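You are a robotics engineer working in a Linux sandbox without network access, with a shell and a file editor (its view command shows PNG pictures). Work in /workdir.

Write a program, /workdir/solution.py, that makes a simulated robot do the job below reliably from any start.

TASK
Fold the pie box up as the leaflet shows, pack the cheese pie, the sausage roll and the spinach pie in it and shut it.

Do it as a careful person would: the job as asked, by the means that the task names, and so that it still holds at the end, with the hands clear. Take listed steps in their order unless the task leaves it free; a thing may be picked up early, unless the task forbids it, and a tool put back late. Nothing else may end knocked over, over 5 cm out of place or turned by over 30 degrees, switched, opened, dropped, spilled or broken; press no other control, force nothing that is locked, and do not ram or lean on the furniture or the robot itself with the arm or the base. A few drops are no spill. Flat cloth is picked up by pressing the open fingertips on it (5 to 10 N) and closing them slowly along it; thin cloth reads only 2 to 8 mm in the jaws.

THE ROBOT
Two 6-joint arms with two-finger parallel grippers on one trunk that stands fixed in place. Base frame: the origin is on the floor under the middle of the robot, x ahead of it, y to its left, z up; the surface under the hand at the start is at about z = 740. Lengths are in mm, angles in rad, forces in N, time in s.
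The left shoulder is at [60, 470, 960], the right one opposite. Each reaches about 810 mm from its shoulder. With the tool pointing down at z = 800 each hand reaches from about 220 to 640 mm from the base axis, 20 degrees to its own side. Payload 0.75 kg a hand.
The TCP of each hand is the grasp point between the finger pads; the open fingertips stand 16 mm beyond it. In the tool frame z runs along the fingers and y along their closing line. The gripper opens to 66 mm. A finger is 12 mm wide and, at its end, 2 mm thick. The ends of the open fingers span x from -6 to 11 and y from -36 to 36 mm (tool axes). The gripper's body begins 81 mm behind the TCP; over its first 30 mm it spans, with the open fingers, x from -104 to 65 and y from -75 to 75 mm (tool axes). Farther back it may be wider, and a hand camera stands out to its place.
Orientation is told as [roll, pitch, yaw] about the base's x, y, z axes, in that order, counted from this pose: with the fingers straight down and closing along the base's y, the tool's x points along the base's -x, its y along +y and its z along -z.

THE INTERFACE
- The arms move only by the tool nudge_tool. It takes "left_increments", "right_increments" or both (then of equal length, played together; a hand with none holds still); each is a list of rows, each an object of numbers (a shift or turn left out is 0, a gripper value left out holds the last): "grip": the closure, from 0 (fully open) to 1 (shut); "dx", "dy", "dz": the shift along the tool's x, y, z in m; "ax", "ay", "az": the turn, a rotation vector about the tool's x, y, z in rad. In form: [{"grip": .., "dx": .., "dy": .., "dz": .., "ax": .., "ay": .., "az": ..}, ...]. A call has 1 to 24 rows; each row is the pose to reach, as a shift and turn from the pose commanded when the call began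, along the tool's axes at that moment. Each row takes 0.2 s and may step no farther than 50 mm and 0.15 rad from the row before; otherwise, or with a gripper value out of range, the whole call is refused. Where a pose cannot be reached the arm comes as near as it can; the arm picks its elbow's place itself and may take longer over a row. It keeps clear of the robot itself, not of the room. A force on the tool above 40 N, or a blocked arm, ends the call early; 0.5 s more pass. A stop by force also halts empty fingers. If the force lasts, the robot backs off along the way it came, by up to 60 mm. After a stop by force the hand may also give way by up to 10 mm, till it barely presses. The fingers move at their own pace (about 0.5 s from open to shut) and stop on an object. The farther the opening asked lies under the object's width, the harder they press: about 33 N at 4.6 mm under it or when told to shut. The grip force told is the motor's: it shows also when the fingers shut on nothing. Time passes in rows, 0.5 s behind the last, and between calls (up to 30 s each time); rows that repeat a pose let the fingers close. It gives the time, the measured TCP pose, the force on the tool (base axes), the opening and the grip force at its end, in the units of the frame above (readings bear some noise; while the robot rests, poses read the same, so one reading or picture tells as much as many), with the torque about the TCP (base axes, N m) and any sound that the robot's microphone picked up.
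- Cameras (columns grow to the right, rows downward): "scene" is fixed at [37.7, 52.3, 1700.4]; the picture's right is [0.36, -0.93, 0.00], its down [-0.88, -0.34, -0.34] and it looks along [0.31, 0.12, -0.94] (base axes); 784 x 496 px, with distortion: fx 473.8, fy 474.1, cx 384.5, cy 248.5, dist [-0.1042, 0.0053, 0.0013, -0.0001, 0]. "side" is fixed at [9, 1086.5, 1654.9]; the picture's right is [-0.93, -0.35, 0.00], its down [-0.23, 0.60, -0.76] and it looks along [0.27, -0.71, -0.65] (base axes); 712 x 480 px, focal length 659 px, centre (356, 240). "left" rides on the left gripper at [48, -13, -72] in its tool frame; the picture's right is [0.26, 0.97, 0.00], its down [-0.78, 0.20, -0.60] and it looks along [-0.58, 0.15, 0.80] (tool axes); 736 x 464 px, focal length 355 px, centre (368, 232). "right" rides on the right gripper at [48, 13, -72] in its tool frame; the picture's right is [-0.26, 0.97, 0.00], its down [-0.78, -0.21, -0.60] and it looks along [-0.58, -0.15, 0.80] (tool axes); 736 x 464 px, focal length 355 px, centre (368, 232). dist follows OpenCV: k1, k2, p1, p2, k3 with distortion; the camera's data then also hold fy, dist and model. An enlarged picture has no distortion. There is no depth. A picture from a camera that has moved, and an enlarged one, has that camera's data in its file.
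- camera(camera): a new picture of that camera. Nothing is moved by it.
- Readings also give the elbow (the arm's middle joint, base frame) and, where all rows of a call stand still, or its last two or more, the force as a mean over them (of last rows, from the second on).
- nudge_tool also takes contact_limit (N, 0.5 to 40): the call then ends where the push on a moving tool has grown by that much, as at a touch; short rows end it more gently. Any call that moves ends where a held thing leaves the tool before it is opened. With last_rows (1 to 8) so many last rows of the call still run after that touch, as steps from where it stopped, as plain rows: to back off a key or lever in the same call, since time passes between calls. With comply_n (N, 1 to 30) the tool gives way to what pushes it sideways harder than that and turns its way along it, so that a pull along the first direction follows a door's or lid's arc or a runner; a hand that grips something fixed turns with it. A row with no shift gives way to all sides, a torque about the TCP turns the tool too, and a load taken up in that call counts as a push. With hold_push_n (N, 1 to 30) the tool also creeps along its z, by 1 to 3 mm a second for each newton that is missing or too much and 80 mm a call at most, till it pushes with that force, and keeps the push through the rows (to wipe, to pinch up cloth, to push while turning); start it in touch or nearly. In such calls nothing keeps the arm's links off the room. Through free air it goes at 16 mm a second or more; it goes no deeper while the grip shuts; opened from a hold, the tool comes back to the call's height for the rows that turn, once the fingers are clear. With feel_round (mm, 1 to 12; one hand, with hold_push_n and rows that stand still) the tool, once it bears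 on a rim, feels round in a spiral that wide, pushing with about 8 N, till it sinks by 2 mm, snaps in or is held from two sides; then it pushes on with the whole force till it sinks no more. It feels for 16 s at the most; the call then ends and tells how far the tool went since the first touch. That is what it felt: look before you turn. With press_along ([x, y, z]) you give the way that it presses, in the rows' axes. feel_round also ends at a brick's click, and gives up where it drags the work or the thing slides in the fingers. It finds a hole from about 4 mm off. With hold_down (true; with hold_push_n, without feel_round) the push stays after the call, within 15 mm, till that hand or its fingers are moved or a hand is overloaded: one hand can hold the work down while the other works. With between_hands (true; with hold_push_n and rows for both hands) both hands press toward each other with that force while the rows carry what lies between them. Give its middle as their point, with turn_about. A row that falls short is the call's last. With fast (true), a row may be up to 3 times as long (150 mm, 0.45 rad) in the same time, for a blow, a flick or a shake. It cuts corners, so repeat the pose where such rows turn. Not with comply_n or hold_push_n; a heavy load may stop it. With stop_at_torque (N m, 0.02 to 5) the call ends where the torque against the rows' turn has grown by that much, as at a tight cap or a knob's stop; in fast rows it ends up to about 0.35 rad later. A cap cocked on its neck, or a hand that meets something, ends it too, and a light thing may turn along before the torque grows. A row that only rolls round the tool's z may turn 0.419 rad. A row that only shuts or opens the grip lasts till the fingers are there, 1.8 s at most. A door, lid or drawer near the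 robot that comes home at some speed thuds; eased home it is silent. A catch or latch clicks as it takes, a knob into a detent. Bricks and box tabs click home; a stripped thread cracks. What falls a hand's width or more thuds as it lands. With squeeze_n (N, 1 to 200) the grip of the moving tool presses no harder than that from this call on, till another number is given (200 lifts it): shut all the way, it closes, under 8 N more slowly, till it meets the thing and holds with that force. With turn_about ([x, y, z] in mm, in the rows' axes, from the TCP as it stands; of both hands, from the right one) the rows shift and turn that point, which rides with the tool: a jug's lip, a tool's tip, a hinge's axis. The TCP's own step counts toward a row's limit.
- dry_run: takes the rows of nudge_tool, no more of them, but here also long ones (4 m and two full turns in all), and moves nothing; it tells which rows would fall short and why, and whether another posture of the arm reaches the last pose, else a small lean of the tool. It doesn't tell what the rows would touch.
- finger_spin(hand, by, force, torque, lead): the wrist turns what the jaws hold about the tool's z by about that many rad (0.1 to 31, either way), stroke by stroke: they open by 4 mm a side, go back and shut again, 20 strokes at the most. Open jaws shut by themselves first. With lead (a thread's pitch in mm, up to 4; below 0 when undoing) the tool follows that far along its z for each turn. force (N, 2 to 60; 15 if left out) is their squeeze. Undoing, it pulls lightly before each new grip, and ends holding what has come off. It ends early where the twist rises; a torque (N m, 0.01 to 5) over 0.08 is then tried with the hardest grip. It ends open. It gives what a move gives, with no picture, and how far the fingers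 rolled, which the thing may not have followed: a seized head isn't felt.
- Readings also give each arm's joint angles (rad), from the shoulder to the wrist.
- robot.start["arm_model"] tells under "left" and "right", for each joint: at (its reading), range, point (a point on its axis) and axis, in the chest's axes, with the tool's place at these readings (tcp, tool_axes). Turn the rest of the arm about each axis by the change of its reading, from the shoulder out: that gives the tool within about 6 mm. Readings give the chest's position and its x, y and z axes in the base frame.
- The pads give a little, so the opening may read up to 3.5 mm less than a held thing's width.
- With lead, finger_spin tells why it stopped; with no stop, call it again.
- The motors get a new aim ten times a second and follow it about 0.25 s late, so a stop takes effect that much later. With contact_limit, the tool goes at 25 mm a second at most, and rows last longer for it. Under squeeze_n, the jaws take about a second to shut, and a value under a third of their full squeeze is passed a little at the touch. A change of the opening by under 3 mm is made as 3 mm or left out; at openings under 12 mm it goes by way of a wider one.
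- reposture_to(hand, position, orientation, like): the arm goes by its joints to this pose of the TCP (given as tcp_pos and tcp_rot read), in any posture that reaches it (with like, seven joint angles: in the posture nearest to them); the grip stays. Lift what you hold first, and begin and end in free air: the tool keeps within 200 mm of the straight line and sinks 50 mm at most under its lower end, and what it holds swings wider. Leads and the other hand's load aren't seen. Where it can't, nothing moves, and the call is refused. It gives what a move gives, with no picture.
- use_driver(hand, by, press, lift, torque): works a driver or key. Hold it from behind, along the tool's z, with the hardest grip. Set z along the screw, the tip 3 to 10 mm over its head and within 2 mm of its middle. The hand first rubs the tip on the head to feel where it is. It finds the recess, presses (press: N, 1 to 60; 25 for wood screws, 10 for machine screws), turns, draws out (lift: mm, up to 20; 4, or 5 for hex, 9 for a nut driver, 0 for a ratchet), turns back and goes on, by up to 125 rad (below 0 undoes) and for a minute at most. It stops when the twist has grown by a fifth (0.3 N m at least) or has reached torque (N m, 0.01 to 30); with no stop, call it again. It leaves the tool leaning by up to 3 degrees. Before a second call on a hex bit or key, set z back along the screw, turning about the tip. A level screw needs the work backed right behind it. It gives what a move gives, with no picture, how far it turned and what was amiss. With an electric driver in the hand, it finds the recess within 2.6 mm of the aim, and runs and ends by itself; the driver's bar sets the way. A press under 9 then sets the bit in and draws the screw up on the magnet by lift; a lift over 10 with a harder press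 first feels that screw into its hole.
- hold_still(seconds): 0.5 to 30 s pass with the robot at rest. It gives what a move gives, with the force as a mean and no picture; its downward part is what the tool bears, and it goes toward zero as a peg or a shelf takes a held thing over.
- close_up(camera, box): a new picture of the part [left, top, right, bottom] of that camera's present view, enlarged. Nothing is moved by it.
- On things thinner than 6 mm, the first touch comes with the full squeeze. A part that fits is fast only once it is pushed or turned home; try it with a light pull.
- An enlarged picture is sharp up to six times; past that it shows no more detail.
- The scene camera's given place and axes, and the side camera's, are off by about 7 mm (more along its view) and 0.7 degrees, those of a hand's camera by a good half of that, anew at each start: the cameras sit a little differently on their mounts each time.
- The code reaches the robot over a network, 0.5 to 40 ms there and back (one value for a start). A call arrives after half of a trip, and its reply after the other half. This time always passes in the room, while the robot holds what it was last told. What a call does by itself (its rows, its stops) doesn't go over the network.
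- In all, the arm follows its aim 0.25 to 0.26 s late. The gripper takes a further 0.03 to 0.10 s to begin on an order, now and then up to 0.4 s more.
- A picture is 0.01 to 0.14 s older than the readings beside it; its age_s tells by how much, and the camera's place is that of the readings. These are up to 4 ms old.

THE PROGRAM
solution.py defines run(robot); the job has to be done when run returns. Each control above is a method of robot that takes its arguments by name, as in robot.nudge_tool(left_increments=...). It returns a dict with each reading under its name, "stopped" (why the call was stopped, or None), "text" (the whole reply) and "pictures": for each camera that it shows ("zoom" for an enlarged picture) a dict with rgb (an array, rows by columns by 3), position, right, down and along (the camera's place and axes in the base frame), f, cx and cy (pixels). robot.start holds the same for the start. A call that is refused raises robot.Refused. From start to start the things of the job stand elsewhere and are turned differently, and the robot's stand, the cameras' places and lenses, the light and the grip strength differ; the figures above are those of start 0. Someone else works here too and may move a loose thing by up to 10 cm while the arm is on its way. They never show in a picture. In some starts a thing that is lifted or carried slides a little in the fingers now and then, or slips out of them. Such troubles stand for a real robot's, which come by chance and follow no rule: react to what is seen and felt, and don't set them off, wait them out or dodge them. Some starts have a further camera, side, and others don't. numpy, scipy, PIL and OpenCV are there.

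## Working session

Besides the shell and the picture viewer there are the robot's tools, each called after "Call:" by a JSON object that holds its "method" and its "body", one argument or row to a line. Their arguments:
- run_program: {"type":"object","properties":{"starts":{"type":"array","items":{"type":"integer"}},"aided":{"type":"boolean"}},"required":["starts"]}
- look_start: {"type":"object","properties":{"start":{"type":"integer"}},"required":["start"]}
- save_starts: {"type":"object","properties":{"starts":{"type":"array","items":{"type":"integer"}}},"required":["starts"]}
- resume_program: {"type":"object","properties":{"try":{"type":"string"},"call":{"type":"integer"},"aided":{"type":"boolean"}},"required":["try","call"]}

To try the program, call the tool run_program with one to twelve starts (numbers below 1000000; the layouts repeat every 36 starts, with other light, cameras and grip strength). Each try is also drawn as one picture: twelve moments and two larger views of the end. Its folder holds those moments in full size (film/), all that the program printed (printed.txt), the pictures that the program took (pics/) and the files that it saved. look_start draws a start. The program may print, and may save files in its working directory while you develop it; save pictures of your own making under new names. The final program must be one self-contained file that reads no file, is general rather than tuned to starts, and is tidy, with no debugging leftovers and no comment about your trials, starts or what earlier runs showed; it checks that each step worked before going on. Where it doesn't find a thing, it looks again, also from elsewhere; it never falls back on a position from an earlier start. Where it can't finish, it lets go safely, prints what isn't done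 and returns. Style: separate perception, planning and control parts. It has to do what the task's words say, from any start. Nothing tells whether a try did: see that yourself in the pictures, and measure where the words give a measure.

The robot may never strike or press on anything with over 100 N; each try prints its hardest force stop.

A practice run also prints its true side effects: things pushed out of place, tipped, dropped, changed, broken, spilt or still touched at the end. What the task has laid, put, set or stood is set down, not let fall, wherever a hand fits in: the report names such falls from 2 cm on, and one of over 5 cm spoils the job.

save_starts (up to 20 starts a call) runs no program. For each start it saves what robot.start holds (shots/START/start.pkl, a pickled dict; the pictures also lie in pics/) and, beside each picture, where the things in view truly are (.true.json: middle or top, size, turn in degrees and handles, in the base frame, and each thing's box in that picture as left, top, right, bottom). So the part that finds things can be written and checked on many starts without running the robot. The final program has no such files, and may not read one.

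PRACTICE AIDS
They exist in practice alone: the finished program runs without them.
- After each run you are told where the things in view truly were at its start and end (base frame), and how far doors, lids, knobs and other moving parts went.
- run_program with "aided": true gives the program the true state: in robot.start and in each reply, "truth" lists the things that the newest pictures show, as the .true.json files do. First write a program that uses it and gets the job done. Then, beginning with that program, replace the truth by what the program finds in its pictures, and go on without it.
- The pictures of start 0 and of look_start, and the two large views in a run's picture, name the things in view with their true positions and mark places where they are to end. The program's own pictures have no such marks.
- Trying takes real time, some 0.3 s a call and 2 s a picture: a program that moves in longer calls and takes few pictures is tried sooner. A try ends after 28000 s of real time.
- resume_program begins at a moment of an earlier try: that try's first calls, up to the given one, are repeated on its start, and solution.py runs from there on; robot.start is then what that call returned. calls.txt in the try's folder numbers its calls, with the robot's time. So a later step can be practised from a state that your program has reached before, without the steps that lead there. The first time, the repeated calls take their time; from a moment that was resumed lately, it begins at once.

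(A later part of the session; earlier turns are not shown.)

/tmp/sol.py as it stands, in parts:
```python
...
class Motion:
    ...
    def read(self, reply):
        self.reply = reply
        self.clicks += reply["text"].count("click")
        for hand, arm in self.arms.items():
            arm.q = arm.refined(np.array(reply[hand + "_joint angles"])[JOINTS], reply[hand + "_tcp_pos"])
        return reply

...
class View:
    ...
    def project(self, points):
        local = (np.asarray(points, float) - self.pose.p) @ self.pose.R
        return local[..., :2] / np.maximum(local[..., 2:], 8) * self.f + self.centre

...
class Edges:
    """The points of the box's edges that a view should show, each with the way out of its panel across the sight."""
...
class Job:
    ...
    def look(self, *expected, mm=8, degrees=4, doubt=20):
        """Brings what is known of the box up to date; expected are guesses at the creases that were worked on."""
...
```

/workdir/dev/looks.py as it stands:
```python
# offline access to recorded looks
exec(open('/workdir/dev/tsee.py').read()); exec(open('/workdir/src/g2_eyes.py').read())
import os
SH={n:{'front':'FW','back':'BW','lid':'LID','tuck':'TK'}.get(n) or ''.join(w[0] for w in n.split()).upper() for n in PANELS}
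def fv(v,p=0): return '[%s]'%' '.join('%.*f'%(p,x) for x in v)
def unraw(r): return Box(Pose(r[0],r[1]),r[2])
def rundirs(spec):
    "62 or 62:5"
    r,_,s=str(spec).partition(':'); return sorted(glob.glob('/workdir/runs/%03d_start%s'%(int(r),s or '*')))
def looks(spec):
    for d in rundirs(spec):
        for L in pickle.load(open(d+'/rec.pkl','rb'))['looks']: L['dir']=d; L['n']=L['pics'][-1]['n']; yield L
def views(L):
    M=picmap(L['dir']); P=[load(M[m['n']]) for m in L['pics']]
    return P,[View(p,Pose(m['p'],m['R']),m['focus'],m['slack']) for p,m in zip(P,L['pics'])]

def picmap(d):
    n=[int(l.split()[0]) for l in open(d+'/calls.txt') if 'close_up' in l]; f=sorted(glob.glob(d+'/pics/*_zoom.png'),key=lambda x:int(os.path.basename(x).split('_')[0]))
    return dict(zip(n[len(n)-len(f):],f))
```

```bash
cd /workdir && cat src/i_plan.py; cat st lg ov mk | head -80
```

```text
def tray_solid(inset=0):
    x, y = TRAY_SIZE / 2 - inset
    return block(-x, x, -y, y, 0, 9)


TRAY = tray_solid()
LEAFLET = frustum((0, 200, -600, 600, 0), (300 * np.tan(LEAFLET_LEAN), 200, -600, 600, 300), 40)
BEYOND = block(200, 800, -500, -165, 0, 185, 60)


class World:
    """What is known of the things on the table. Packed pastries have their poses in the frame of the box."""

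    def __init__(self):
        self.box = self.leaflet = self.tray = self.near_edge = self.table_end = None
        self.pastries, self.packed = {}, {}

    def things(self, without=None):
        poses = {"leaflet": self.leaflet, "tray": self.tray, "table's end": self.table_end, **self.pastries}
        solids = {"leaflet": LEAFLET, "tray": TRAY, "table's end": BEYOND}
        solids.update((name, kind.solid) for name, kind in PASTRIES.items())
        return {name: solids[name].placed(pose) for name, pose in poses.items() if pose is not None and name != without}


class Station:
    """What a step asks of the box's place: the strokes to be made there, the shapes that the box takes on the way,
    how it is lifted, and the place (x, y, yaw in degrees) at which the arms are most at ease."""

    def __init__(self, preferred, strokes, shapes, lift=Pose()):
        self.preferred, self.strokes, self.lift = vec(*preferred), list(strokes), lift
        self.shapes = [bulk(angles) for angles in shapes]


def bulk(angles):
    return {name: PANELS[name].solid.placed(frame) for name, frame in own_frames(angles).items()}


def between(start, goal, stride):
    """Poses of the box from start to goal, no point of it moving much farther than the stride."""
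    shift, angle = start.gap(goal)
    count = 1 + int(max(shift, 250 * angle) / stride)
    return [start.toward(goal, (i + 1) / count) for i in range(count)]


def along_way(poses, stride):
    return [pose for a, b in zip(poses, poses[1:]) for pose in between(a, b, stride)]


class Planner:
    """Chooses where the box is worked on, how it gets there, and how pastries are taken."""

    OFFSETS = sorted(product(range(-72, 97, 12), range(-96, 157, 12), range(-24, 25, 4)),
                     key=lambda o: o[0] ** 2 + 0.5 * o[1] ** 2 + 12 * o[2] ** 2)

    def __init__(self, arms, world):
        self.arms, self.world, self.chosen = arms, world, {}

    def spaces(self, margin, box=None, without=None):
        """The room around each arm. The table is let down by the margin, since strokes end close to it."""
        things = {**self.world.things(without), "table": ROOM["table"].placed(Pose(-margin * UP))}
        return {hand: Space(arm, things, box) for hand, arm in self.arms.items()}

    def postures(self, stroke, frame, space, margin, touch=("table",)):
        """The postures for a stroke's keys, or None. With a margin they are also well within the joints' range."""
        arm, result = space.arm, []
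        slack = 0.02 if margin > 5 else 0.06
        for tool, _ in stroke.keys:
            pose = frame @ tool
            q = arm.solve(pose, result[-1], slack=slack) if result else arm.posture(pose, slack=slack, over=stroke.over)
            if q is None or arm.ease(q) < margin - 5:
                return None
            result.append(q)
        clear = all(space.gap(q, width, touch) >= margin for q, (_, width) in zip(result, stroke.keys))
        return result if clear else None

    def obstacles(self, margin=14):
        """What the box has to keep clear of. Where there is hardly any room, it may graze the tray's rim."""
        things = self.world.things()
        if margin < 3 and "tray" in things:
            things["tray"] = tray_solid(14).placed(self.world.tray)
        return Solids({"deck": ROOM["deck"], **things})

    def leeway(self, shape, pose, obstacles):
        """How far a box of that shape stays from the things around it and from slipping over the table's edge."""
        gaps = Solids({name: solid.placed(pose) for name, solid in shape.items()}).gaps(obstacles).min(0)
        gaps[obstacles.names.index("leaflet")] += 4
        return min(gaps.min(), pose(PANELS["floor"].corners)[:, 0].min() - self.world.near_edge + 35)

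    def suits(self, station, flat, margin, spaces=None, obstacles=None):
        pose, spaces, obstacles = flat @ station.lift, spaces or self.spaces(margin), obstacles or self.obstacles(margin)
        if any(self.leeway(shape, pose, obstacles) < margin for shape in station.shapes):
            return False
        for stroke in station.strokes:
            if self.postures(stroke, pose, spaces[stroke.hand], margin) is None:
                station.strokes.sort(key=lambda other: other is not stroke)
                return False
        return True

    def place(self, station):
        """The place nearest to the preferred one that suits the step."""
        key = tuple(station.preferred)
        flat, margin = self.chosen.get(key, (None, 0))
        if flat and self.suits(station, flat, min(margin, 7)):
            return flat
        for margin in (14, 7, 2):
            spaces, obstacles = self.spaces(margin), self.obstacles(margin)
            for x, y, yaw in station.preferred + self.OFFSETS:
                flat = on_table(x, y, rad(yaw))
                if self.suits(station, flat, margin, spaces, obstacles):
                    self.chosen[key] = flat, margin
                    return flat
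        raise Trouble("there is no room for the box")

    def way(self, start, goal, lift=Pose()):
        """Poses by which the box can slide from start to goal without meeting anything."""
        shape, obstacles = bulk(self.world.box.angles), self.obstacles()
        needed = min([8] + [self.leeway(shape, end @ lift, obstacles) - 1.5 for end in (start, goal)])
        middle = start.toward(goal, 0.5)
        shifts = sorted(product(range(-60, 61, 20), range(-40, 121, 20)), key=norm)
        turns = [middle.R, start.R, goal.R]
        for vias in [[]] + [[Pose(middle.p + (*shift, 0), R)] for shift in shifts for R in turns]:
            poses = [start] + vias + [goal]
            if all(self.leeway(shape, pose @ lift, obstacles) >= needed for pose in along_way(poses, 12)):
                return poses
        raise Trouble("there is no way for the box")

    def pad(self, hand, way):
        """A fingertip's poses in the air and on a flat panel, for sliding the blank along as much of a way as can be."""
        box, s = self.world.box, SIDES[hand]
        space = self.spaces(8, box)[hand]
        spots = [(195, 0, "inner"), (115, -88, "front ear"), (115, 88, "back ear"), (208, 38, "inner"),
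                 (208, -38, "inner"), (120, 0, "outer"), (30, 0, None)]
        attitudes = ((-105, 30), (-105, 38), (-70, 30), (-40, 20)) if s > 0 else ((40, 30), (90, 25), (0, 25), (0, 5))
        frames, best = box.frames(), []
        for (u, v, part), (lean, tilt), spin in product(spots, attitudes, (180, 0)):
            spot = vec(s * u, v, 1)
            if frames[hand + " " + part if part else "floor"](spot)[2] > TABLE + 4:
                continue
            poses = [tool_pose(pose(spot) + 2 * UP, lean, tilt, spin) for pose in way]
            postures = [space.arm.posture(poses[0] + 27 * UP)]
            if postures[0] is None or space.gap(postures[0], 0, ("table",)) < 12:
                continue
            free = self.spaces(8)[hand]
            for pose in poses:
                q = space.arm.solve(pose, postures[-1])
                if q is None or space.arm.ease(q) < 8 or free.gap(q, 0, ("table",)) < 8:
                    break
                postures.append(q)
            best = max(best, poses[:len(postures) - 1], key=len)
            if len(best) == len(way):
                break
        return best

    def grasp(self, hand, name):
        """The stroke that takes a pastry, and the frame that it is made in."""
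        pose, kind = self.world.pastries[name], PASTRIES[name]
        on_tray = self.world.tray is not None and all(np.abs(self.world.tray.inverse()(pose.p)[:2]) < TRAY_SIZE / 2)
        stroke, options = picking(hand, name, 11 if on_tray else 8), []
        space = self.spaces(10, self.world.box, name)[hand]
        for yaw in rad(range(0, 360, 15) if kind.round else (90, 270)):
            frame = pose @ Pose(R=turn((0, 0, yaw)))
            postures = self.postures(stroke, frame, space, -3, ("table", "tray"))
            if postures:
                q = postures[-1]
                ease, gap = min(space.arm.ease(q), 40), min(space.gap(q, OPEN, ("table", "tray")), 12)
                options.append((abs(q[5]) - 0.05 * ease - 0.3 * gap, frame))
        if not options:
            raise Trouble("the %s is out of reach" % name)
        return stroke, min(options, key=lambda option: option[0])[1]

    def viewpoints(self, hand):
        """Postures from which a hand's camera sees the blank, with the wrist turned in many ways."""
        arm, middle = self.arms[hand], self.world.box.pose((0, 50, 0))
        inward, space = unit((arm.shoulder - middle) * (1, 1, 0)), self.spaces(0)[hand]
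        for spin, aside, tilt in ((-190, 35, 25), (-140, -40, 35), (-90, 0, 5), (-60, 45, 35), (0, -30, 20), (50, 10, 35)):
            R = tool_pose(middle, deg(np.arctan2(inward[1], inward[0])) + aside, tilt, spin).R
            sight = R @ vec(-0.35, 0, 0.93)
            for back in range(0, 320, 20):
                q = arm.posture(Pose(middle + 230 * sight / sight[2] + back * inward - R @ vec(48, 0, -72), R))
                if q is not None and arm.ease(q) > 20 and space.gap(q, OPEN) > 45:
                    yield q
                    break


def wall_station(wall, angles):
    """The back wall is raised near the robot and creased farther out, where the front wall is done next."""
    strokes = [wall_raising(wall, angles)] + ([] if ear_is_up(wall, angles) else [pinning(wall), prying(wall)])
    if wall == "back":
        return Station((345, 185, -96), strokes, [angles])
    return Station((415, 195, -104), strokes + [wall_creasing(name) for name in WALLS], [angles, {**angles, "back": 152}])


def holding(side):
    """How the box is held while a side is folded."""
    return front_grip() if side == "right" else side_grip("right")


def ear_station(side, angles):
    strokes = [back_ear_folding(side, angles), front_ear_folding(side), holding(side)]
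    if side == "right":
        return Station((385, 150, -102), strokes, [angles], tipped(side, 18))
    return Station((392, 148, -85), strokes, [angles])


def raising_station(side, angles):
    preferred, tip = ((370, 140, -92), 15) if side == "right" else ((392, 148, -85), 13)
    return Station(preferred, [side_raising(side), holding(side)], [angles], tipped(side, tip))


def rolling_station(side, angles):
    strokes = [side_rolling(side, angles), holding(side)]
    if side == "right":
        return Station((368, 155, -83), strokes + [back_squaring(angles), side_grip("right")], [angles])
    return Station((405, 150, -72), strokes, [angles])


def turning_grip():
    """The left hand's hold on its own side wall, high enough to miss what lies in the box."""
    return side_grip("left", 16, 45)


def packing_station(angles):
    return Station((335, 95, -3), [placing("right", name) for name in BERTHS] + [turning_grip()], [angles])


def lid_station(angles):
    folded = {**angles, "lid": 0, "tuck": 62}
    strokes = [wing_folding(side, folded) for side in SIDES] + [lid_grip(folded), tuck_folding(folded), tuck_grip(folded)]
    return Station((385, 150, -86), strokes + [shutting(folded), turning_grip()], [angles])
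#!/usr/bin/env python3
"""st RUN[:START] 'step regex' [first N attempts] : the trace of the steps that match"""
import sys,glob,re
r,_,s=sys.argv[1].partition(':'); N=int(sys.argv[3]) if len(sys.argv)>3 else 9
for d in sorted(x for k in (s.split(',') if s else ['*']) for x in glob.glob('/workdir/runs/%03d_start%s'%(int(r),k))):
    print(d.split('/')[-1]); on=False; n=0; last={}
    for l in open(d+'/log.txt'):
        l=l.rstrip()
        if l.startswith('=='): on=bool(re.search(sys.argv[2],l.split('#')[0])); n+=on; on=on and n<=N; last={}
        if not on or re.match(r'  look.*\] ?$',l): continue
        cur=dict(re.findall(r'(\w+)=(-?\d+)',l))
        if l.startswith('    #'):
            l=re.sub(r'(\w+)=(-?\d+) ?',lambda m:'' if last.get(m[1])==m[2] else m[0],l)+''.join(' %s~0'%k for k in last if k not in cur); l=re.sub(r' t\d+','',l,count=1)[3:]
        if cur or l.startswith('=='): last=cur
        print(l[:200])
#!/bin/bash
# lg RUN[:START] [sed range] : log lines;  V=1 shows the call traces too, Q=1 hides good looks
r=${1%%:*}; s='*'; [[ $1 == *:* ]] && s=${1##*:}
for d in runs/$(printf %03d $((10#$r)))_start$s; do echo $d
if [ -n "$V" ]; then cat $d/log.txt; else grep -v "^    #" $d/log.txt; fi | if [ -n "$Q" ]; then grep -v "^  look.*\] $\|^  cal\|^  blank"; else cat; fi | sed -n "${2:-1,\$}p" | cut -c1-${W:-200}; done
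#!/bin/bash
# ov RUN : overview
for d in runs/$(printf %03d $((10#$1)))_start*; do echo "${d##*/}: $(tail -1 $d/printed.txt | cut -c1-90)"; grep -a '^!!\|^END\|LOST\|left the tool\|heard: [^c]' $d/log.txt | cut -c1-${W:-210}; done
#!/usr/bin/env python3
"""./mk [final] [truth] [stop=NAME] [from=RUN:START:CALL] [with=file]"""
import sys,glob,pickle,py_compile
a=dict((x.split('=',1)+[True])[:2] for x in sys.argv[1:])
s=''.join(open(f).read() for f in sorted(glob.glob('/workdir/src/*.py'),key=lambda f:f.replace('g2_','gz_')))
if 'final' not in a:
    state=None
    if 'from' in a:
        r,n,c=map(int,a['from'].split(':')); state=c,pickle.load(open('/workdir/runs/%03d_start%d/rec.pkl'%(r,n),'rb'))['states'][c]
    s+='\nTRUTH=%r; STOP=%r; STATE=%r\n'%('truth' in a,a.get('stop'),state)+open('/workdir/dev/hook.py').read()
    if 'with' in a: s+=open(a['with']).read()
out=a.get('out','/workdir/solution.py'); open(out,'w').write(s); py_compile.compile(out,doraise=True)
```

```bash
cd /workdir && ./st 69:3 "fold the lid's right" 60; echo; ./st 69:2 "fold the lid|tuck|shut" 200 | cut -c1-200
```

```text
069_start3
== fold the lid's right wing  #477 t809 cpu58 box(380,154,-85) FW=90 BW=90 TK=64 LW=91 ch[-52 24 12]/87/0 sa[-1 4 13]/-89/0 sp[47 30 12]/82/0
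 #484 l[-25 25 195] w1 F[-2 -2 1] box(380,154,-85) TK=67 
 #489 r[121 72 120] w56 F[-3 7 -3] box(376,153,-85) TK=68 RW=32
 #490 r[95 51 120] w59 F[3 -2 -2] box(376,153,-85) RW=81
 #491 r[68 50 121] w56 F[5 -6 1] box(376,153,-85) RW=117
 #492 r[52 53 120] w40 F[5 -6 1] box(377,153,-85) RW=142
 #493 r[46 51 121] w23 F[6 -7 0] box(380,153,-85) TK=67 RW=155
 #495 r[66 43 121] w56 F[-6 6 -3] box(380,153,-85) RW=116
 #496 r[96 40 120] w59 F[-3 4 -3] box(380,153,-85) RW=92
  look #500 v3 ag0.87/353 0.9s d[-2 -1 2] r[0 0 -1] RW-21
== fold the lid's right wing  #500 t846 cpu60 box(380,153,-85) FW=90 BW=90 TK=67 LW=91 RW=92 ch[-52 25 13]/87/0 sa[-1 5 13]/-89/0 sp[47 30 12]/82/0
 #505 r[68 45 121] w56 F[5 -5 2] box(380,153,-85) RW=115
 #506 r[52 49 121] w40 F[5 -5 0] box(380,153,-85) RW=140
 #507 r[46 51 121] w23 F[5 -6 2] box(379,153,-85) TK=68 RW=155
 #509 r[66 43 121] w56 F[-4 5 -3] box(380,153,-85) TK=67 RW=115
 #510 r[96 42 121] w59 F[-4 5 -3] box(380,153,-85) RW=93
  look #514 v3 ag0.87/353 0.8s d[-2 -0 1] r[0 0 -1] RW-22
 #518 l[-26 26 194] w28 F[-1 -1 -0] box(380,153,-85) TK=64 
END t885 cpu61 box(380,153,-85) FW=90 BW=90 TK=64 LW=91 RW=93 ch[-52 25 12]/87/0 sa[-1 5 13]/-90/0 sp[47 31 12]/82/0

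069_start2
== fold the lid's left wing  #413 t702 cpu47 box(347,94,-4) FW=89 BW=89 ch[-51 18 12]/89/0 sa[1 -2 13]/-90/0 sp[49 21 12]/81/0
 #419 l[-92 3 45] w5 F[5 1 -1] box(381,139,-77) 
 #420 l[-92 2 45] w5 F[1 1 -2] box(386,146,-87) 
 #432 r[62 59 102] w1 F[4 -6 2] box(386,146,-86) 
 #434 l[-130 102 119] w55 F[-1 2 1] box(386,147,-86) 
 #435 l[-122 70 117] w55 F[-1 6 -3] box(383,146,-85) BW=90 LW=29
 #436 l[-98 53 118] w58 F[-1 4 -3] box(383,146,-85) LW=74
 #437 l[-72 47 117] w55 F[-2 -4 2] box(385,147,-86) LW=114
 #438 l[-55 50 117] w40 F[-2 -5 0] box(385,147,-86) LW=140
 #439 l[-50 49 117] w23 F[-2 -5 1] box(386,148,-87) LW=153
 #440 box(386,148,-87) LW=155
 #441 l[-69 44 118] w55 F[1 3 -2] box(386,148,-87) LW=115
 #442 l[-99 42 118] w58 F[2 4 -3] box(386,148,-87) LW=92
 #443 l[-143 41 134] w58 F[1 4 -3] box(386,148,-87) BW=89 
== fold the tuck flap  #446 t762 cpu54 box(386,148,-87) FW=89 BW=89 LW=92 ch[-51 18 12]/89/0 sa[1 -2 13]/-90/0 sp[48 23 12]/81/0
 #447 l[-171 117 350] w55 F[-1 -2 -4] box(386,148,-86) 
 #450 l[-34 78 217] w55 F[3 8 -0] box(382,149,-85) FW=90 BW=90 TK=14 
 #451 l[-34 56 201] w58 F[3 5 2] box(382,149,-85) TK=53 
 #452 l[-33 52 176] w58 F[-1 1 4] box(382,149,-85) TK=95 
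 #453 l[-32 51 159] w52 F[-0 1 4] box(383,149,-86) TK=122 
 #454 box(383,149,-86) TK=123 
 #455 l[-32 46 173] w58 F[-1 -0 -2] box(383,149,-86) TK=100 
 #456 l[-33 44 197] w58 F[0 0 -2] box(383,149,-86) TK=69 
 #457 l[-31 46 242] w58 F[-0 0 -2] box(383,149,-86) TK=65 
== fold the lid's right wing  #460 t782 cpu56 box(383,149,-86) FW=90 BW=90 TK=65 LW=92 ch[-52 19 12]/89/0 sa[1 -2 13]/-90/0 sp[48 23 12]/81/0
 #461 l[-50 -7 270] w40 F[4 2 -0] box(384,149,-86) 
 #467 l[-28 25 193] w1 F[-3 -1 3] box(384,149,-86) TK=66 
 #472 r[119 69 118] w55 F[-3 8 -3] box(384,149,-86) RW=32
 #473 r[93 49 120] w59 F[3 -0 -1] box(383,149,-86) RW=77
 #474 r[66 46 117] w56 F[5 -5 2] box(383,149,-86) RW=112
 #475 r[50 51 117] w40 F[6 -6 1] box(383,149,-86) RW=139
 #476 r[44 50 118] w23 F[6 -5 1] box(384,149,-86) RW=152
 #478 r[63 42 119] w56 F[-6 6 -3] box(384,149,-86) RW=114
 #479 r[93 42 119] w56 F[-4 5 -3] box(384,149,-86) RW=90
  look #483 v3 ag0.82/393 1.0s d[-4 -2 -1] r[0 0 0] RW-4
== shut the lid  #483 t822 cpu58 box(384,149,-86) FW=90 BW=90 TK=66 LW=92 RW=90 ch[-51 19 12]/89/0 sa[1 -2 13]/-90/0 sp[49 22 12]/81/0
 #484 l[-26 27 194] w28 F[-2 -1 1] box(384,149,-86) TK=65 
  look #489 v2 ag0.92/337 0.3s d[-4 -2 -1] r[0 0 1] RW-4
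 #490 l[-13 64 189] w60 F[2 1 2] box(384,149,-86) TK=67 
 #491 l[-13 40 177] w60 F[3 5 1] box(384,149,-86) BW=91 LID=8 TK=77 
 #492 l[-13 14 158] w60 F[4 5 1] box(384,149,-86) LID=20 TK=89 
 #493 l[-11 -12 129] w57 F[4 4 1] box(384,149,-86) LID=32 TK=98 
 #494 l[-12 -11 129] w45 F[-4 -3 2] box(377,148,-86) LID=35 TK=104 
 #495 l[-12 -11 118] w39 F[3 3 0] box(375,147,-86) LID=40 TK=122 
 #496 l[-11 -15 107] w38 F[3 2 1] box(374,148,-86) LID=47 TK=128 
 #497 l[-11 -19 98] w37 F[3 2 1] box(374,148,-86) LID=54 TK=129 
 #498 l[-12 -24 84] w37 F[1 -0 4] box(374,148,-86) LID=65 TK=128 
 #499 l[-12 -31 86] w53 F[-1 -1 1] box(374,148,-86) LID=64 TK=105 LW=91 
 #500 l[-12 -36 83] w62 F[-3 -1 3] box(372,149,-86) FW=89 LID=70 TK=103 
 #501 l[-11 -40 76] w62 F[-4 -3 2] box(372,149,-86) LID=81 TK=98 
 #502 l[-11 -41 67] w62 F[-3 -2 2] box(372,149,-86) LID=91 TK=89 
 #503 box(372,149,-86) TK=88 
  look #507 v1 ag0.89/237 0.7s d[-3 -2 -1] r[0 0 0] RW-4
END t878 cpu60 box(372,149,-86) FW=89 BW=91 LID=91 TK=88 LW=91 RW=90 ch[-51 20 12]/89/0 sa[1 -2 13]/-90/0 sp[49 23 12]/80/0
```

```bash
cd /workdir && cat dev/tsee.py | head -40; cat > dev/showlook.py <<'EOF'
import sys
exec(open('/workdir/dev/looks.py').read())
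spec,n=sys.argv[1],int(sys.argv[2])
L=[L for L in looks(spec) if L['n']==n][0]
P,V=views(L); ims=[]
for p,v in zip(P,V):
    im=p['rgb'][...,::-1].copy()
    for key,col in (('got',(0,0,255)),('truth',(0,255,0))):
        if key=='truth' and len(sys.argv)<4: continue
        if not L[key]: continue
        e=Edges(unraw(L[key]),v)
        for px,o in zip(v.project(e.points),e.outer): cv2.circle(im,tuple(np.int32(px)),1,col if o else (255,0,0),-1)
    ims.append(cv2.resize(im,None,fx=700/im.shape[1],fy=700/im.shape[1],interpolation=cv2.INTER_AREA))
H=max(i.shape[0] for i in ims); ims=[np.vstack([i,np.zeros((H-i.shape[0],700,3),np.uint8)]) for i in ims]
while len(ims)%2 and len(ims)>1: ims.append(ims[0]*0)
cv2.imwrite('/tmp/look.png',np.vstack([np.hstack(ims[i:i+2]) for i in range(0,len(ims),2)]))
EOF
python3 dev/showlook.py 69:3 500
```

```text
import pickle,sys,time,json,glob
exec(''.join(open('/workdir/src/'+f).read() for f in('a_geo.py','b_box.py','c_arm.py','d_space.py','f_see.py','g_find.py')))
from PIL import Image
np.set_printoptions(precision=1,suppress=True,linewidth=200)
def load(p):
    d=json.load(open(p.replace('.png','.json'))); d['rgb']=np.array(Image.open(p).convert('RGB')); return d
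def flat(d):
    if 'dist' not in d: return d
    K=np.array([[d['f'],0,d['cx']-.5],[0,d['fy'],d['cy']-.5],[0,0,1]]); K2=K.copy(); K2[1,1]=d['f']; return {**d,'rgb':cv2.undistort(d['rgb'],K,np.array(d['dist'],float),None,K2)}
def campose(d): return Pose(d['position'],nearest_rotation(np.array([d['right'],d['down'],d['along']]).T))
def draw(d,view,box,z=1):
    im=cv2.resize(d['rgb'],None,fx=z,fy=z,interpolation=cv2.INTER_CUBIC); im=(255*(im/255.)**0.7).astype(np.uint8); h=cv2.resize(view.hidden,im.shape[1::-1])>0; im[h]=im[h]*0.7+np.array([0,0,50])
    e=Edges(box,view)
    for p,o in zip((view.project(e.points)+.5)*z-.5,e.outer): cv2.circle(im,(int(p[0]*16),int(p[1]*16)),18,(0,255,0) if o else (0,255,255),-1,cv2.LINE_AA,4)
    return im
def sheet(T,cols,w,out='/workdir/pics/m.png'):
    h=int(w*0.64); W=np.zeros((h*((len(T)+cols-1)//cols),w*cols,3),np.uint8)
    for i,a in enumerate(T):
        s=min(w/a.shape[1],h/a.shape[0]); a=cv2.resize(a,(int(a.shape[1]*s),int(a.shape[0]*s)),interpolation=cv2.INTER_AREA); y,x=i//cols*h,i%cols*w; W[y:y+a.shape[0],x:x+a.shape[1]]=a
    Image.fromarray(W).save(out)
```

View /tmp/look.png

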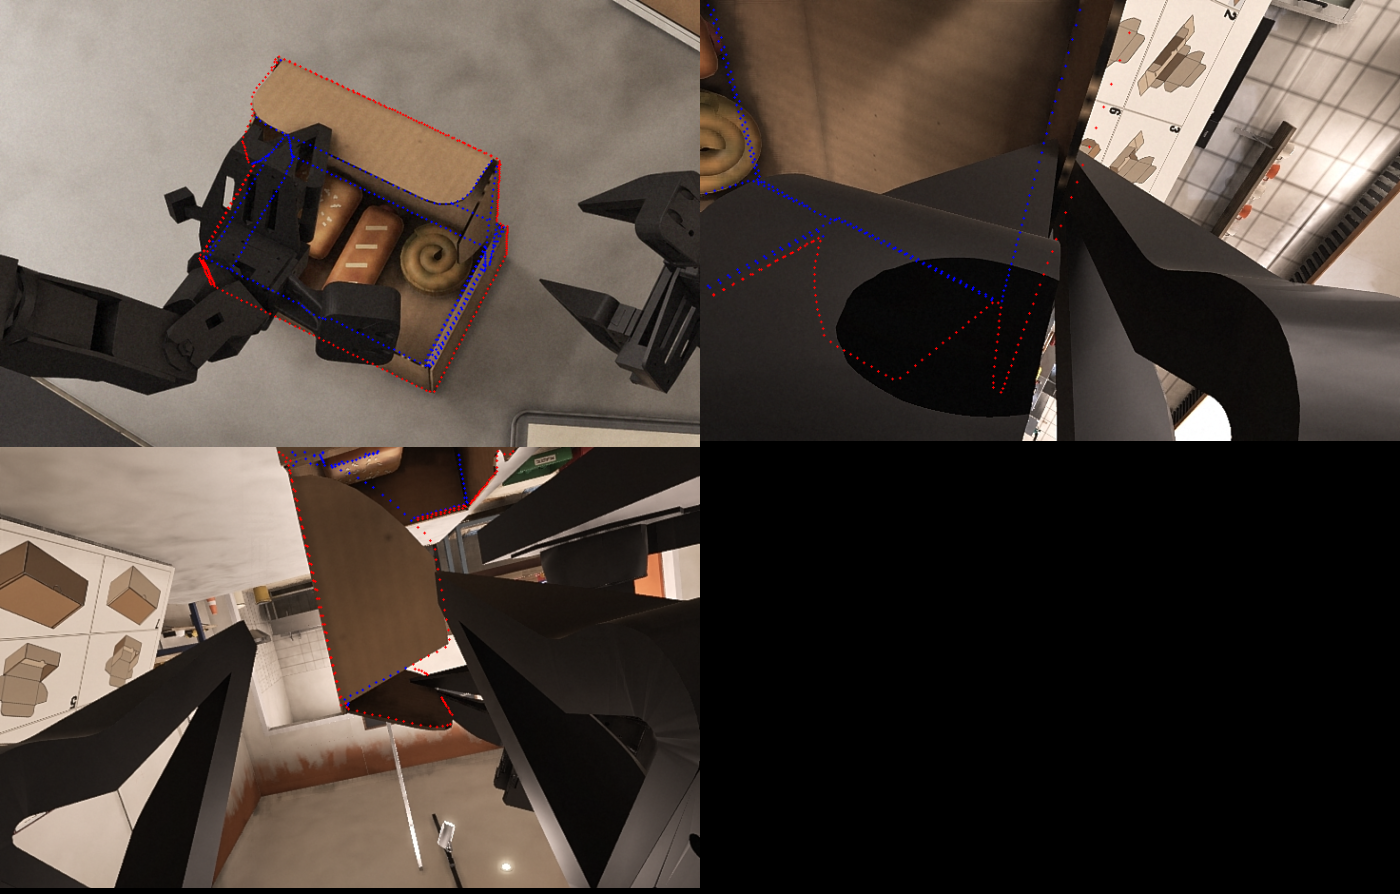

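```bash
cd /workdir && for d in runs/069_start* runs/064_start8 runs/064_start18 runs/063_start0; do echo $d; grep -a "^== pack\|^== fold the lid's left\|^END" $d/log.txt | sed 's/ #.*box([^)]*)//; s/[A-Z]*=[-0-9]* //g' | tail -n +2 | cut -c1-140; done; ./st 69:4 'pack' 3 | cut -c1-130
```

```text
runs/069_start10
=pack the spinach pie  ch[-46 23 12]/88/0
=pack the sausage roll  ch[-46 23 12]/88/0 sp[49 25 12]/-33/0
=fold the lid's left wing  ch[-54 23 12]/85/0 sa[-2 4 13]/-90/0 sp[49 25 12]/-33/0
END t871 cpu58 box(362,152,-85) ch[-54 19 12]/88/0 sa[-2 8 13]/-89/0 sp[49 30 12]/-33/0
runs/069_start2
=pack the spinach pie  ch[-49 18 12]/-89/0
=pack the sausage roll  ch[-49 18 12]/-89/0 sp[49 21 12]/81/0
=fold the lid's left wing  ch[-51 18 12]/89/0 sa[1 -2 13]/-90/0 sp[49 21 12]/81/0
END t878 cpu60 box(372,149,-86) ch[-51 20 12]/89/0 sa[1 -2 13]/-90/0 sp[49 23 12]/80/0
runs/069_start3
=pack the spinach pie  ch[-48 26 12]/89/0
=pack the sausage roll  ch[-48 26 12]/89/0 sp[47 31 12]/82/0
=fold the lid's left wing  ch[-52 23 12]/87/0 sa[-0 5 13]/-89/0 sp[48 30 12]/83/0
END t885 cpu61 box(380,153,-85) ch[-52 25 12]/87/0 sa[-1 5 13]/-90/0 sp[47 31 12]/82/0
runs/069_start4
=pack the spinach pie  ch[-48 21 12]/88/0
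=pack the sausage roll  ch[-48 21 12]/88/0 sp[50 23 12]/12/0
=fold the lid's left wing  ch[-53 22 12]/85/0 sa[-1 3 13]/-90/0 sp[50 23 12]/12/0
END t875 cpu61 box(373,152,-86) ch[-54 23 10]/86/0 sa[-2 5 13]/-89/0 sp[50 27 12]/14/0
runs/069_start6
=pack the spinach pie  ch[-48 22 12]/88/0
=pack the sausage roll  ch[-49 21 12]/88/0 sp[50 26 12]/-11/0
=fold the lid's left wing  ch[-50 20 12]/87/0 sa[1 3 13]/89/0 sp[50 26 12]/-11/0
END t910 cpu64 box(314,153,-96) ch[-50 19 12]/89/0 sa[1 12 13]/88/0 sp[51 26 12]/-11/0
runs/069_start7
=pack the spinach pie  ch[-50 21 12]/-90/0
=pack the sausage roll  ch[-50 21 12]/-90/0 sp[53 28 12]/-33/0
=fold the lid's left wing  ch[-50 21 12]/89/0 sa[0 10 13]/89/0 sp[53 28 12]/-33/0
END t895 cpu63 box(374,150,-87) ch[-50 22 12]/-90/0 sa[2 11 13]/-90/0 sp[54 30 12]/-32/0
runs/064_start8
=pack the cheese pie  
=pack the spinach pie  ch[-46 23 11]/89/0
=pack the sausage roll  ch[-50 24 11]/88/0 sp[49 26 12]/-27/0
=fold the lid's left wing  ch[-50 24 11]/88/0 sa[3 3 13]/-90/0 sp[49 26 12]/-27/0
END t873 cpu50 box(387,155,-84) ch[-49 18 11]/-90/0 sa[3 7 13]/-89/0 sp[48 31 12]/-26/0
runs/064_start18
=pack the spinach pie  ch[-50 22 12]/89/0
=pack the sausage roll  ch[-51 22 12]/-90/0 sp[49 29 12]/-9/0
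=fold the lid's left wing  ch[-51 22 12]/-90/0 sa[2 4 13]/-90/0 sp[49 29 12]/-9/0
END t866 cpu52 box(368,150,-87) ch[-52 19 12]/-90/0 sa[0 8 13]/-90/0 sp[47 30 12]/-9/0
runs/063_start0
=pack the spinach pie  ch[-48 26 12]/-90/0
=pack the sausage roll  ch[-50 24 12]/-90/0 sp[50 25 12]/58/0
=fold the lid's left wing  ch[-50 24 12]/-90/0 sa[3 5 13]/-90/0 sp[50 25 12]/58/0
END t854 cpu60 box(383,151,-85) ch[-50 25 12]/-90/0 sa[3 6 13]/89/0 sp[50 26 12]/58/0
069_start4
== pack the cheese pie  #341 t590 cpu43 box(407,150,-72) FW=90 BW=88
 #342 pk w27 F[-2 -5 2] in tool [-172 189 -42] z14 yaw-85 tilt0 FW~0 BW~0
 #342 r[89 3 33] w27 F[4 -3 2] box(407,150,-72) 
 #343 pk w27 F[5 8 -0] in tool [-172 187 28] z14 yaw-85 tilt0 FW~0 BW~0
 #344 pk w27 F[3 1 2] in tool [-63 251 267] z14 yaw-85 tilt0 FW~0 BW~0
 #344 r[530 -208 271] w27 F[0 3 2] box(407,150,-72) FW=89 BW=89
 #345 pk w27 F[4 -0 2] in tool [-25 274 280] z14 yaw-85 tilt0 FW~0 BW~0
 #351 l[-90 2 47] w6 F[-3 6 4] box(349,98,-2) 
 #355 l[-92 2 46] w28 F[-1 3 1] box(349,97,-2) 
 #360 pk w66 F[-3 -4 1] in tool [-20 -0 81] z14 yaw-85 tilt0 FW~0 BW~0
  spot #361 cheese pie scene [-6 -1] hand [-2 0] -1
 #362 pk w66 F[1 1 0] in tool [-3 -2 32] z14 yaw-85 tilt0 FW~0 BW~0
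 #363 pk w66 F[1 1 1] in tool [4 -3 14] z14 yaw-85 tilt0 FW~0 BW~0
 #364 pk w66 F[1 2 2] in tool [4 -3 14] z14 yaw-85 tilt0 FW~0 BW~0
 #365 pk w47 F[-1 -1 3] in tool [4 -1 11] z15 yaw-87 tilt0 FW~0 BW~0
 #366 pk w47 F[1 -0 -2] in tool [4 0 13] z103 yaw-85 tilt4 FW~0 BW~0
 #367 pk w47 F[-4 -8 0] in tool [2 -2 13] z139 yaw107 tilt2 FW~0 BW~0
 #368 pk w47 F[-4 -8 0] in tool [1 -2 13] z104 yaw88 tilt8 FW~0 BW~0
 #371 pk w47 F[-5 -6 1] in tool [1 -2 12] z65 yaw88 tilt13 FW~0 BW~0
 #372 pk w47 F[-5 -9 0] in tool [2 -1 12] z33 yaw87 tilt17 FW~0 BW~0
 #373 pk w47 F[-5 -8 1] in tool [1 -2 12] z23 yaw88 tilt17 FW~0 BW~0
 #374 pk w59 F[-1 -2 0] in tool [-4 -0 23] z12 yaw86 tilt0 FW~0 BW~0
 #374 r[-45 24 20] w59 F[-1 -2 0] box(344,97,-2) 
 #375 pk w59 F[5 7 -1] in tool [-20 -15 107] z12 yaw86 tilt0 FW~0 BW~0
 #376 pk w59 F[3 1 1] in tool [-29 562 290] z12 yaw86 tilt0 FW~0 BW~0
== pack the spinach pie  #377 t648 cpu46 box(344,97,-2) FW=89 BW=89 ch[-48 21 12]/88/0
 #379 pk w66 F[-7 -4 2] in tool [-28 -2 76] z14 yaw-85 tilt0 FW~0 BW~0
  spot #380 spinach pie scene [-6 -1] hand [-2 -1] 85
 #381 pk w66 F[-1 0 0] in tool [-6 -2 32] z14 yaw-85 tilt0 FW~0 BW~0
 #382 pk w66 F[-2 -1 1] in tool [-1 1 11] z14 yaw-85 tilt0 FW~0 BW~0
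 #383 pk w66 F[-3 -2 1] in tool [-1 1 11] z14 yaw-85 tilt0 FW~0 BW~0
 #384 pk w47 F[-7 -4 0] in tool [3 1 9] z14 yaw-92 tilt0 FW~0 BW~0
 #385 pk w47 F[0 -1 -4] in tool [2 0 11] z106 yaw-92 tilt0 FW~0 BW~0
 #386 pk w47 F[5 8 -1] in tool [2 -1 12] z107 yaw-169 tilt5 FW~0 BW~0
 #389 pk w47 F[1 1 0] in tool [1 -1 11] z66 yaw-170 tilt9 FW~0 BW~0
 #390 pk w47 F[-4 -7 1] in tool [1 -1 11] z34 yaw-169 tilt13 FW~0 BW~0
 #391 pk w47 F[-4 -8 1] in tool [3 0 10] z25 yaw-169 tilt13 FW~0 BW~0
 #392 pk w59 F[-4 -8 2] in tool [-3 -2 23] z12 yaw-170 tilt0 FW~0 BW~0
 #393 pk w59 F[0 1 -2] in tool [-18 10 107] z12 yaw-170 tilt0 FW~0 BW~0
 #394 pk w59 F[3 1 1] in tool [-126 552 288] z12 yaw-170 tilt0 FW~0 BW~0
== pack the sausage roll  #395 t674 cpu47 box(344,97,-2) FW=89 BW=89 ch[-48 21 12]/88/0 sp[50 23 12]/12/0
 #397 pk w66 F[-4 -5 1] in tool [-3 -6 83] z15 yaw-85 tilt0 FW~0 BW~0
  spot #398 sausage roll scene [-6 -2] hand [-2 -1] 1
 #399 pk w66 F[0 1 2] in tool [8 -2 35] z15 yaw-85 tilt0 FW~0 BW~0
 #400 pk w66 F[-1 -1 1] in tool [11 -2 14] z15 yaw-85 tilt0 FW~0 BW~0
 #401 pk w66 F[-1 -0 1] in tool [11 -2 14] z15 yaw-85 tilt0 FW~0 BW~0
 #402 pk w28 F[0 2 4] in tool [12 -1 12] z15 yaw-83 tilt0 FW~0 BW~0
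 #403 pk w27 F[-0 0 -4] in tool [11 1 12] z106 yaw-83 tilt0 FW~0 BW~0
 #404 pk w27 F[-5 -8 -0] in tool [11 -2 12] z105 yaw108 tilt5 FW~0 BW~0
 #405 pk w27 F[-4 -9 -1] in tool [10 -1 13] z107 yaw88 tilt3 FW~0 BW~0
 #408 pk w27 F[1 1 1] in tool [10 -1 13] z68 yaw88 tilt3 FW~0 BW~0
 #409 pk w27 F[1 2 1] in tool [11 -0 12] z37 yaw88 tilt3 FW~0 BW~0
 #410 pk w27 F[0 2 1] in tool [11 -0 12] z27 yaw88 tilt3 FW~0 BW~0
 #411 pk w40 F[0 2 1] in tool [8 -0 24] z13 yaw88 tilt0 FW~0 BW~0
 #412 pk w40 F[1 -0 -2] in tool [-10 -3 104] z13 yaw88 tilt0 FW~0 BW~0
 #413 pk w40 F[4 2 1] in tool [-73 538 287] z13 yaw88 tilt0 FW~0 BW~0
```

```bash
cd /workdir && ./st 69:6,4,7,10 "fold the lid's left" 1 | cut -c1-150; ./st 69:6 "shut" 1 | cut -c1-150
```

```text
069_start10
== fold the lid's left wing  #394 t690 cpu46 box(338,98,-3) FW=89 BW=89 ch[-54 23 12]/85/0 sa[-2 4 13]/-90/0 sp[49 25 12]/-33/0
 #399 l[-84 3 47] w6 F[-0 0 3] box(337,98,-3) 
 #400 l[-85 9 47] w6 F[4 1 1] box(374,145,-76) 
 #401 l[-86 9 47] w6 F[1 -1 -0] box(378,150,-86) 
 #413 r[68 64 105] w1 F[4 -6 2] box(378,150,-85) 
 #414 l[-164 118 129] w55 F[1 1 2] box(378,151,-85) 
 #416 l[-116 76 118] w55 F[-1 5 -2] box(376,150,-84) BW=90 LW=30
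 #417 l[-92 58 118] w58 F[-1 4 -2] box(376,150,-84) LW=74
 #418 l[-67 55 118] w55 F[-3 -3 1] box(377,151,-85) LW=109
 #419 l[-49 55 118] w40 F[-2 -3 1] box(378,151,-85) LW=137
 #420 l[-46 56 118] w23 F[-2 -2 1] box(378,151,-86) LW=152
 #421 box(378,151,-86) LW=153
 #422 l[-65 49 118] w56 F[2 3 -3] box(378,151,-86) LW=112
 #423 l[-94 49 118] w56 F[1 3 -2] box(378,151,-86) LW=91
 #424 l[-140 50 133] w56 F[1 3 -2] box(378,151,-86) BW=89 
069_start4
== fold the lid's left wing  #414 t705 cpu49 box(344,97,-2) FW=89 BW=89 ch[-53 22 12]/85/0 sa[-1 3 13]/-90/0 sp[50 23 12]/12/0
 #420 l[-87 6 46] w6 F[3 1 -0] box(378,144,-76) 
 #421 l[-87 6 46] w6 F[1 -0 -0] box(384,150,-85) 
 #433 r[67 60 103] w1 F[5 -6 1] box(383,150,-85) BW=90
 #434 l[-166 113 130] w55 F[-0 1 2] box(384,150,-85) 
 #436 l[-119 74 117] w55 F[-0 6 -3] box(381,149,-84) LW=28
 #437 l[-94 57 119] w58 F[-1 4 -3] box(381,149,-84) LW=75
 #438 l[-68 51 119] w55 F[-3 -4 1] box(382,150,-85) LW=114
 #439 l[-51 53 119] w41 F[-4 -3 2] box(383,151,-85) LW=140
 #440 l[-46 53 118] w23 F[-2 -3 2] box(383,151,-86) LW=153
 #441 box(384,151,-86) LW=154
 #442 l[-66 46 119] w56 F[1 4 -2] box(384,151,-86) LW=115
 #443 l[-96 46 120] w59 F[-0 3 -3] box(384,151,-86) LW=92
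 #444 l[-141 46 135] w59 F[0 5 -2] box(384,151,-86) BW=89 
069_start6
== fold the lid's left wing  #409 t714 cpu47 box(346,93,-3) FW=89 BW=89 ch[-50 20 12]/87/0 sa[1 3 13]/89/0 sp[50 26 12]/-11/0
 #415 l[-90 8 45] w5 F[3 2 -3] box(375,140,-77) 
 #416 l[-90 7 45] w5 F[3 1 -1] box(378,145,-87) 
 #428 r[65 65 103] w1 F[5 -3 2] box(380,145,-87) 
 #429 l[-168 111 130] w56 F[-0 1 2] box(380,146,-87) 
 #431 l[-120 77 117] w55 F[-0 5 -4] box(376,146,-85) LW=33
 #432 l[-96 56 118] w58 F[-2 3 -3] box(377,146,-86) LW=80
 #433 l[-69 51 118] w56 F[-2 -4 1] box(378,147,-87) LW=115
 #434 l[-52 56 119] w40 F[-2 -4 1] box(378,147,-87) LW=140
 #435 l[-47 56 118] w23 F[-2 -4 0] box(379,148,-87) LW=153
 #437 l[-64 43 118] w56 F[2 3 -3] box(381,149,-88) LW=114
 #438 l[-95 41 118] w59 F[2 3 -3] box(382,149,-88) LW=83
 #439 l[-141 43 134] w59 F[0 3 -4] box(381,149,-88) 
069_start7
== fold the lid's left wing  #415 t715 cpu50 box(343,91,-3) FW=89 BW=89 ch[-50 21 12]/89/0 sa[0 10 13]/89/0 sp[53 28 12]/-33/0
 #420 l[-87 10 45] w5 F[0 -1 5] box(342,91,-3) 
 #421 l[-94 7 45] w5 F[3 1 0] box(376,138,-77) 
 #422 l[-95 6 46] w5 F[-1 -2 -0] box(380,145,-87) 
 #425 l[-95 6 46] w28 F[0 -1 0] box(381,145,-87) 
 #433 r[60 63 101] w39 F[5 -5 2] box(381,146,-87) 
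 #434 r[60 64 101] w1 F[4 -5 1] box(380,146,-87) BW=90
 #435 l[-174 111 130] w56 F[-0 1 1] box(381,146,-87) 
 #437 l[-124 73 117] w55 F[-1 4 -3] box(379,146,-86) LW=29
 #438 l[-101 55 117] w58 F[-1 4 -2] box(378,146,-86) LW=76
 #439 l[-74 54 117] w56 F[-2 -3 0] box(380,147,-86) LW=116
 #440 l[-58 55 118] w40 F[-2 -3 2] box(380,147,-87) LW=144
 #441 l[-52 56 118] w23 F[-3 -3 2] box(381,148,-87) LW=156
 #442 box(381,148,-87) LW=157
 #443 l[-70 49 119] w56 F[2 5 -3] box(381,148,-87) LW=118
 #444 l[-100 46 118] w56 F[1 3 -2] box(381,148,-87) LW=93
069_start6
== shut the lid  #479 t832 cpu58 box(381,150,-87) FW=90 BW=90 TK=62 LW=83 RW=90 ch[-51 22 12]/87/0 sa[0 4 13]/89/0 sp[50 27 12]/-11/0
 #487 l[-12 48 182] w60 F[4 6 0] box(381,150,-87) BW=91 LID=7 TK=74 
 #488 l[-12 20 162] w60 F[3 5 1] box(381,150,-87) LID=21 TK=84 
 #489 l[-11 1 138] w54 F[3 6 3] box(379,151,-86) LID=25 TK=102 
 #490 l[-10 7 137] w45 F[-4 -1 5] box(367,150,-86) LID=24 TK=112 
 #491 l[-11 13 128] w39 F[3 4 4] box(360,149,-86) TK=131 LW=82 
 #492 l[-11 16 120] w38 F[2 4 4] box(355,149,-86) TK=140 
 #493 l[-11 22 109] w38 F[3 3 4] box(341,146,-86) TK=144 
 #494 l[-11 29 94] w38 F[1 2 6] box(331,147,-86) TK=136 
 #495 l[-12 31 90] w52 F[-2 -1 1] box(314,145,-88) LID=12 TK=86 
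 #496 l[-10 27 89] w61 F[-3 -2 2] box(312,145,-87) LID=10 TK=88 
 #497 l[-10 31 93] w62 F[-4 -1 14] box(312,144,-87) TK=91  LID~0
 #498 l[-8 31 92] w61 F[-5 -3 23] box(312,144,-87) z4 tilt4 BW=90 LID=5 TK=101 
 #499 box(312,144,-87) z4 tilt4 BW=89 LID=6 
 #500 l[-10 36 130] w61 F[-0 0 -2] box(301,149,-86) BW=90 TK=65  LID~0
 #501 l[-299 47 276] w61 F[0 2 1] box(301,149,-87) BW=89 LID=8 TK=64 
  look #503 v1 ag0.65/206 0.7s d[-2 32 4] r[-1 -0 1] LID+36 TK+54
```

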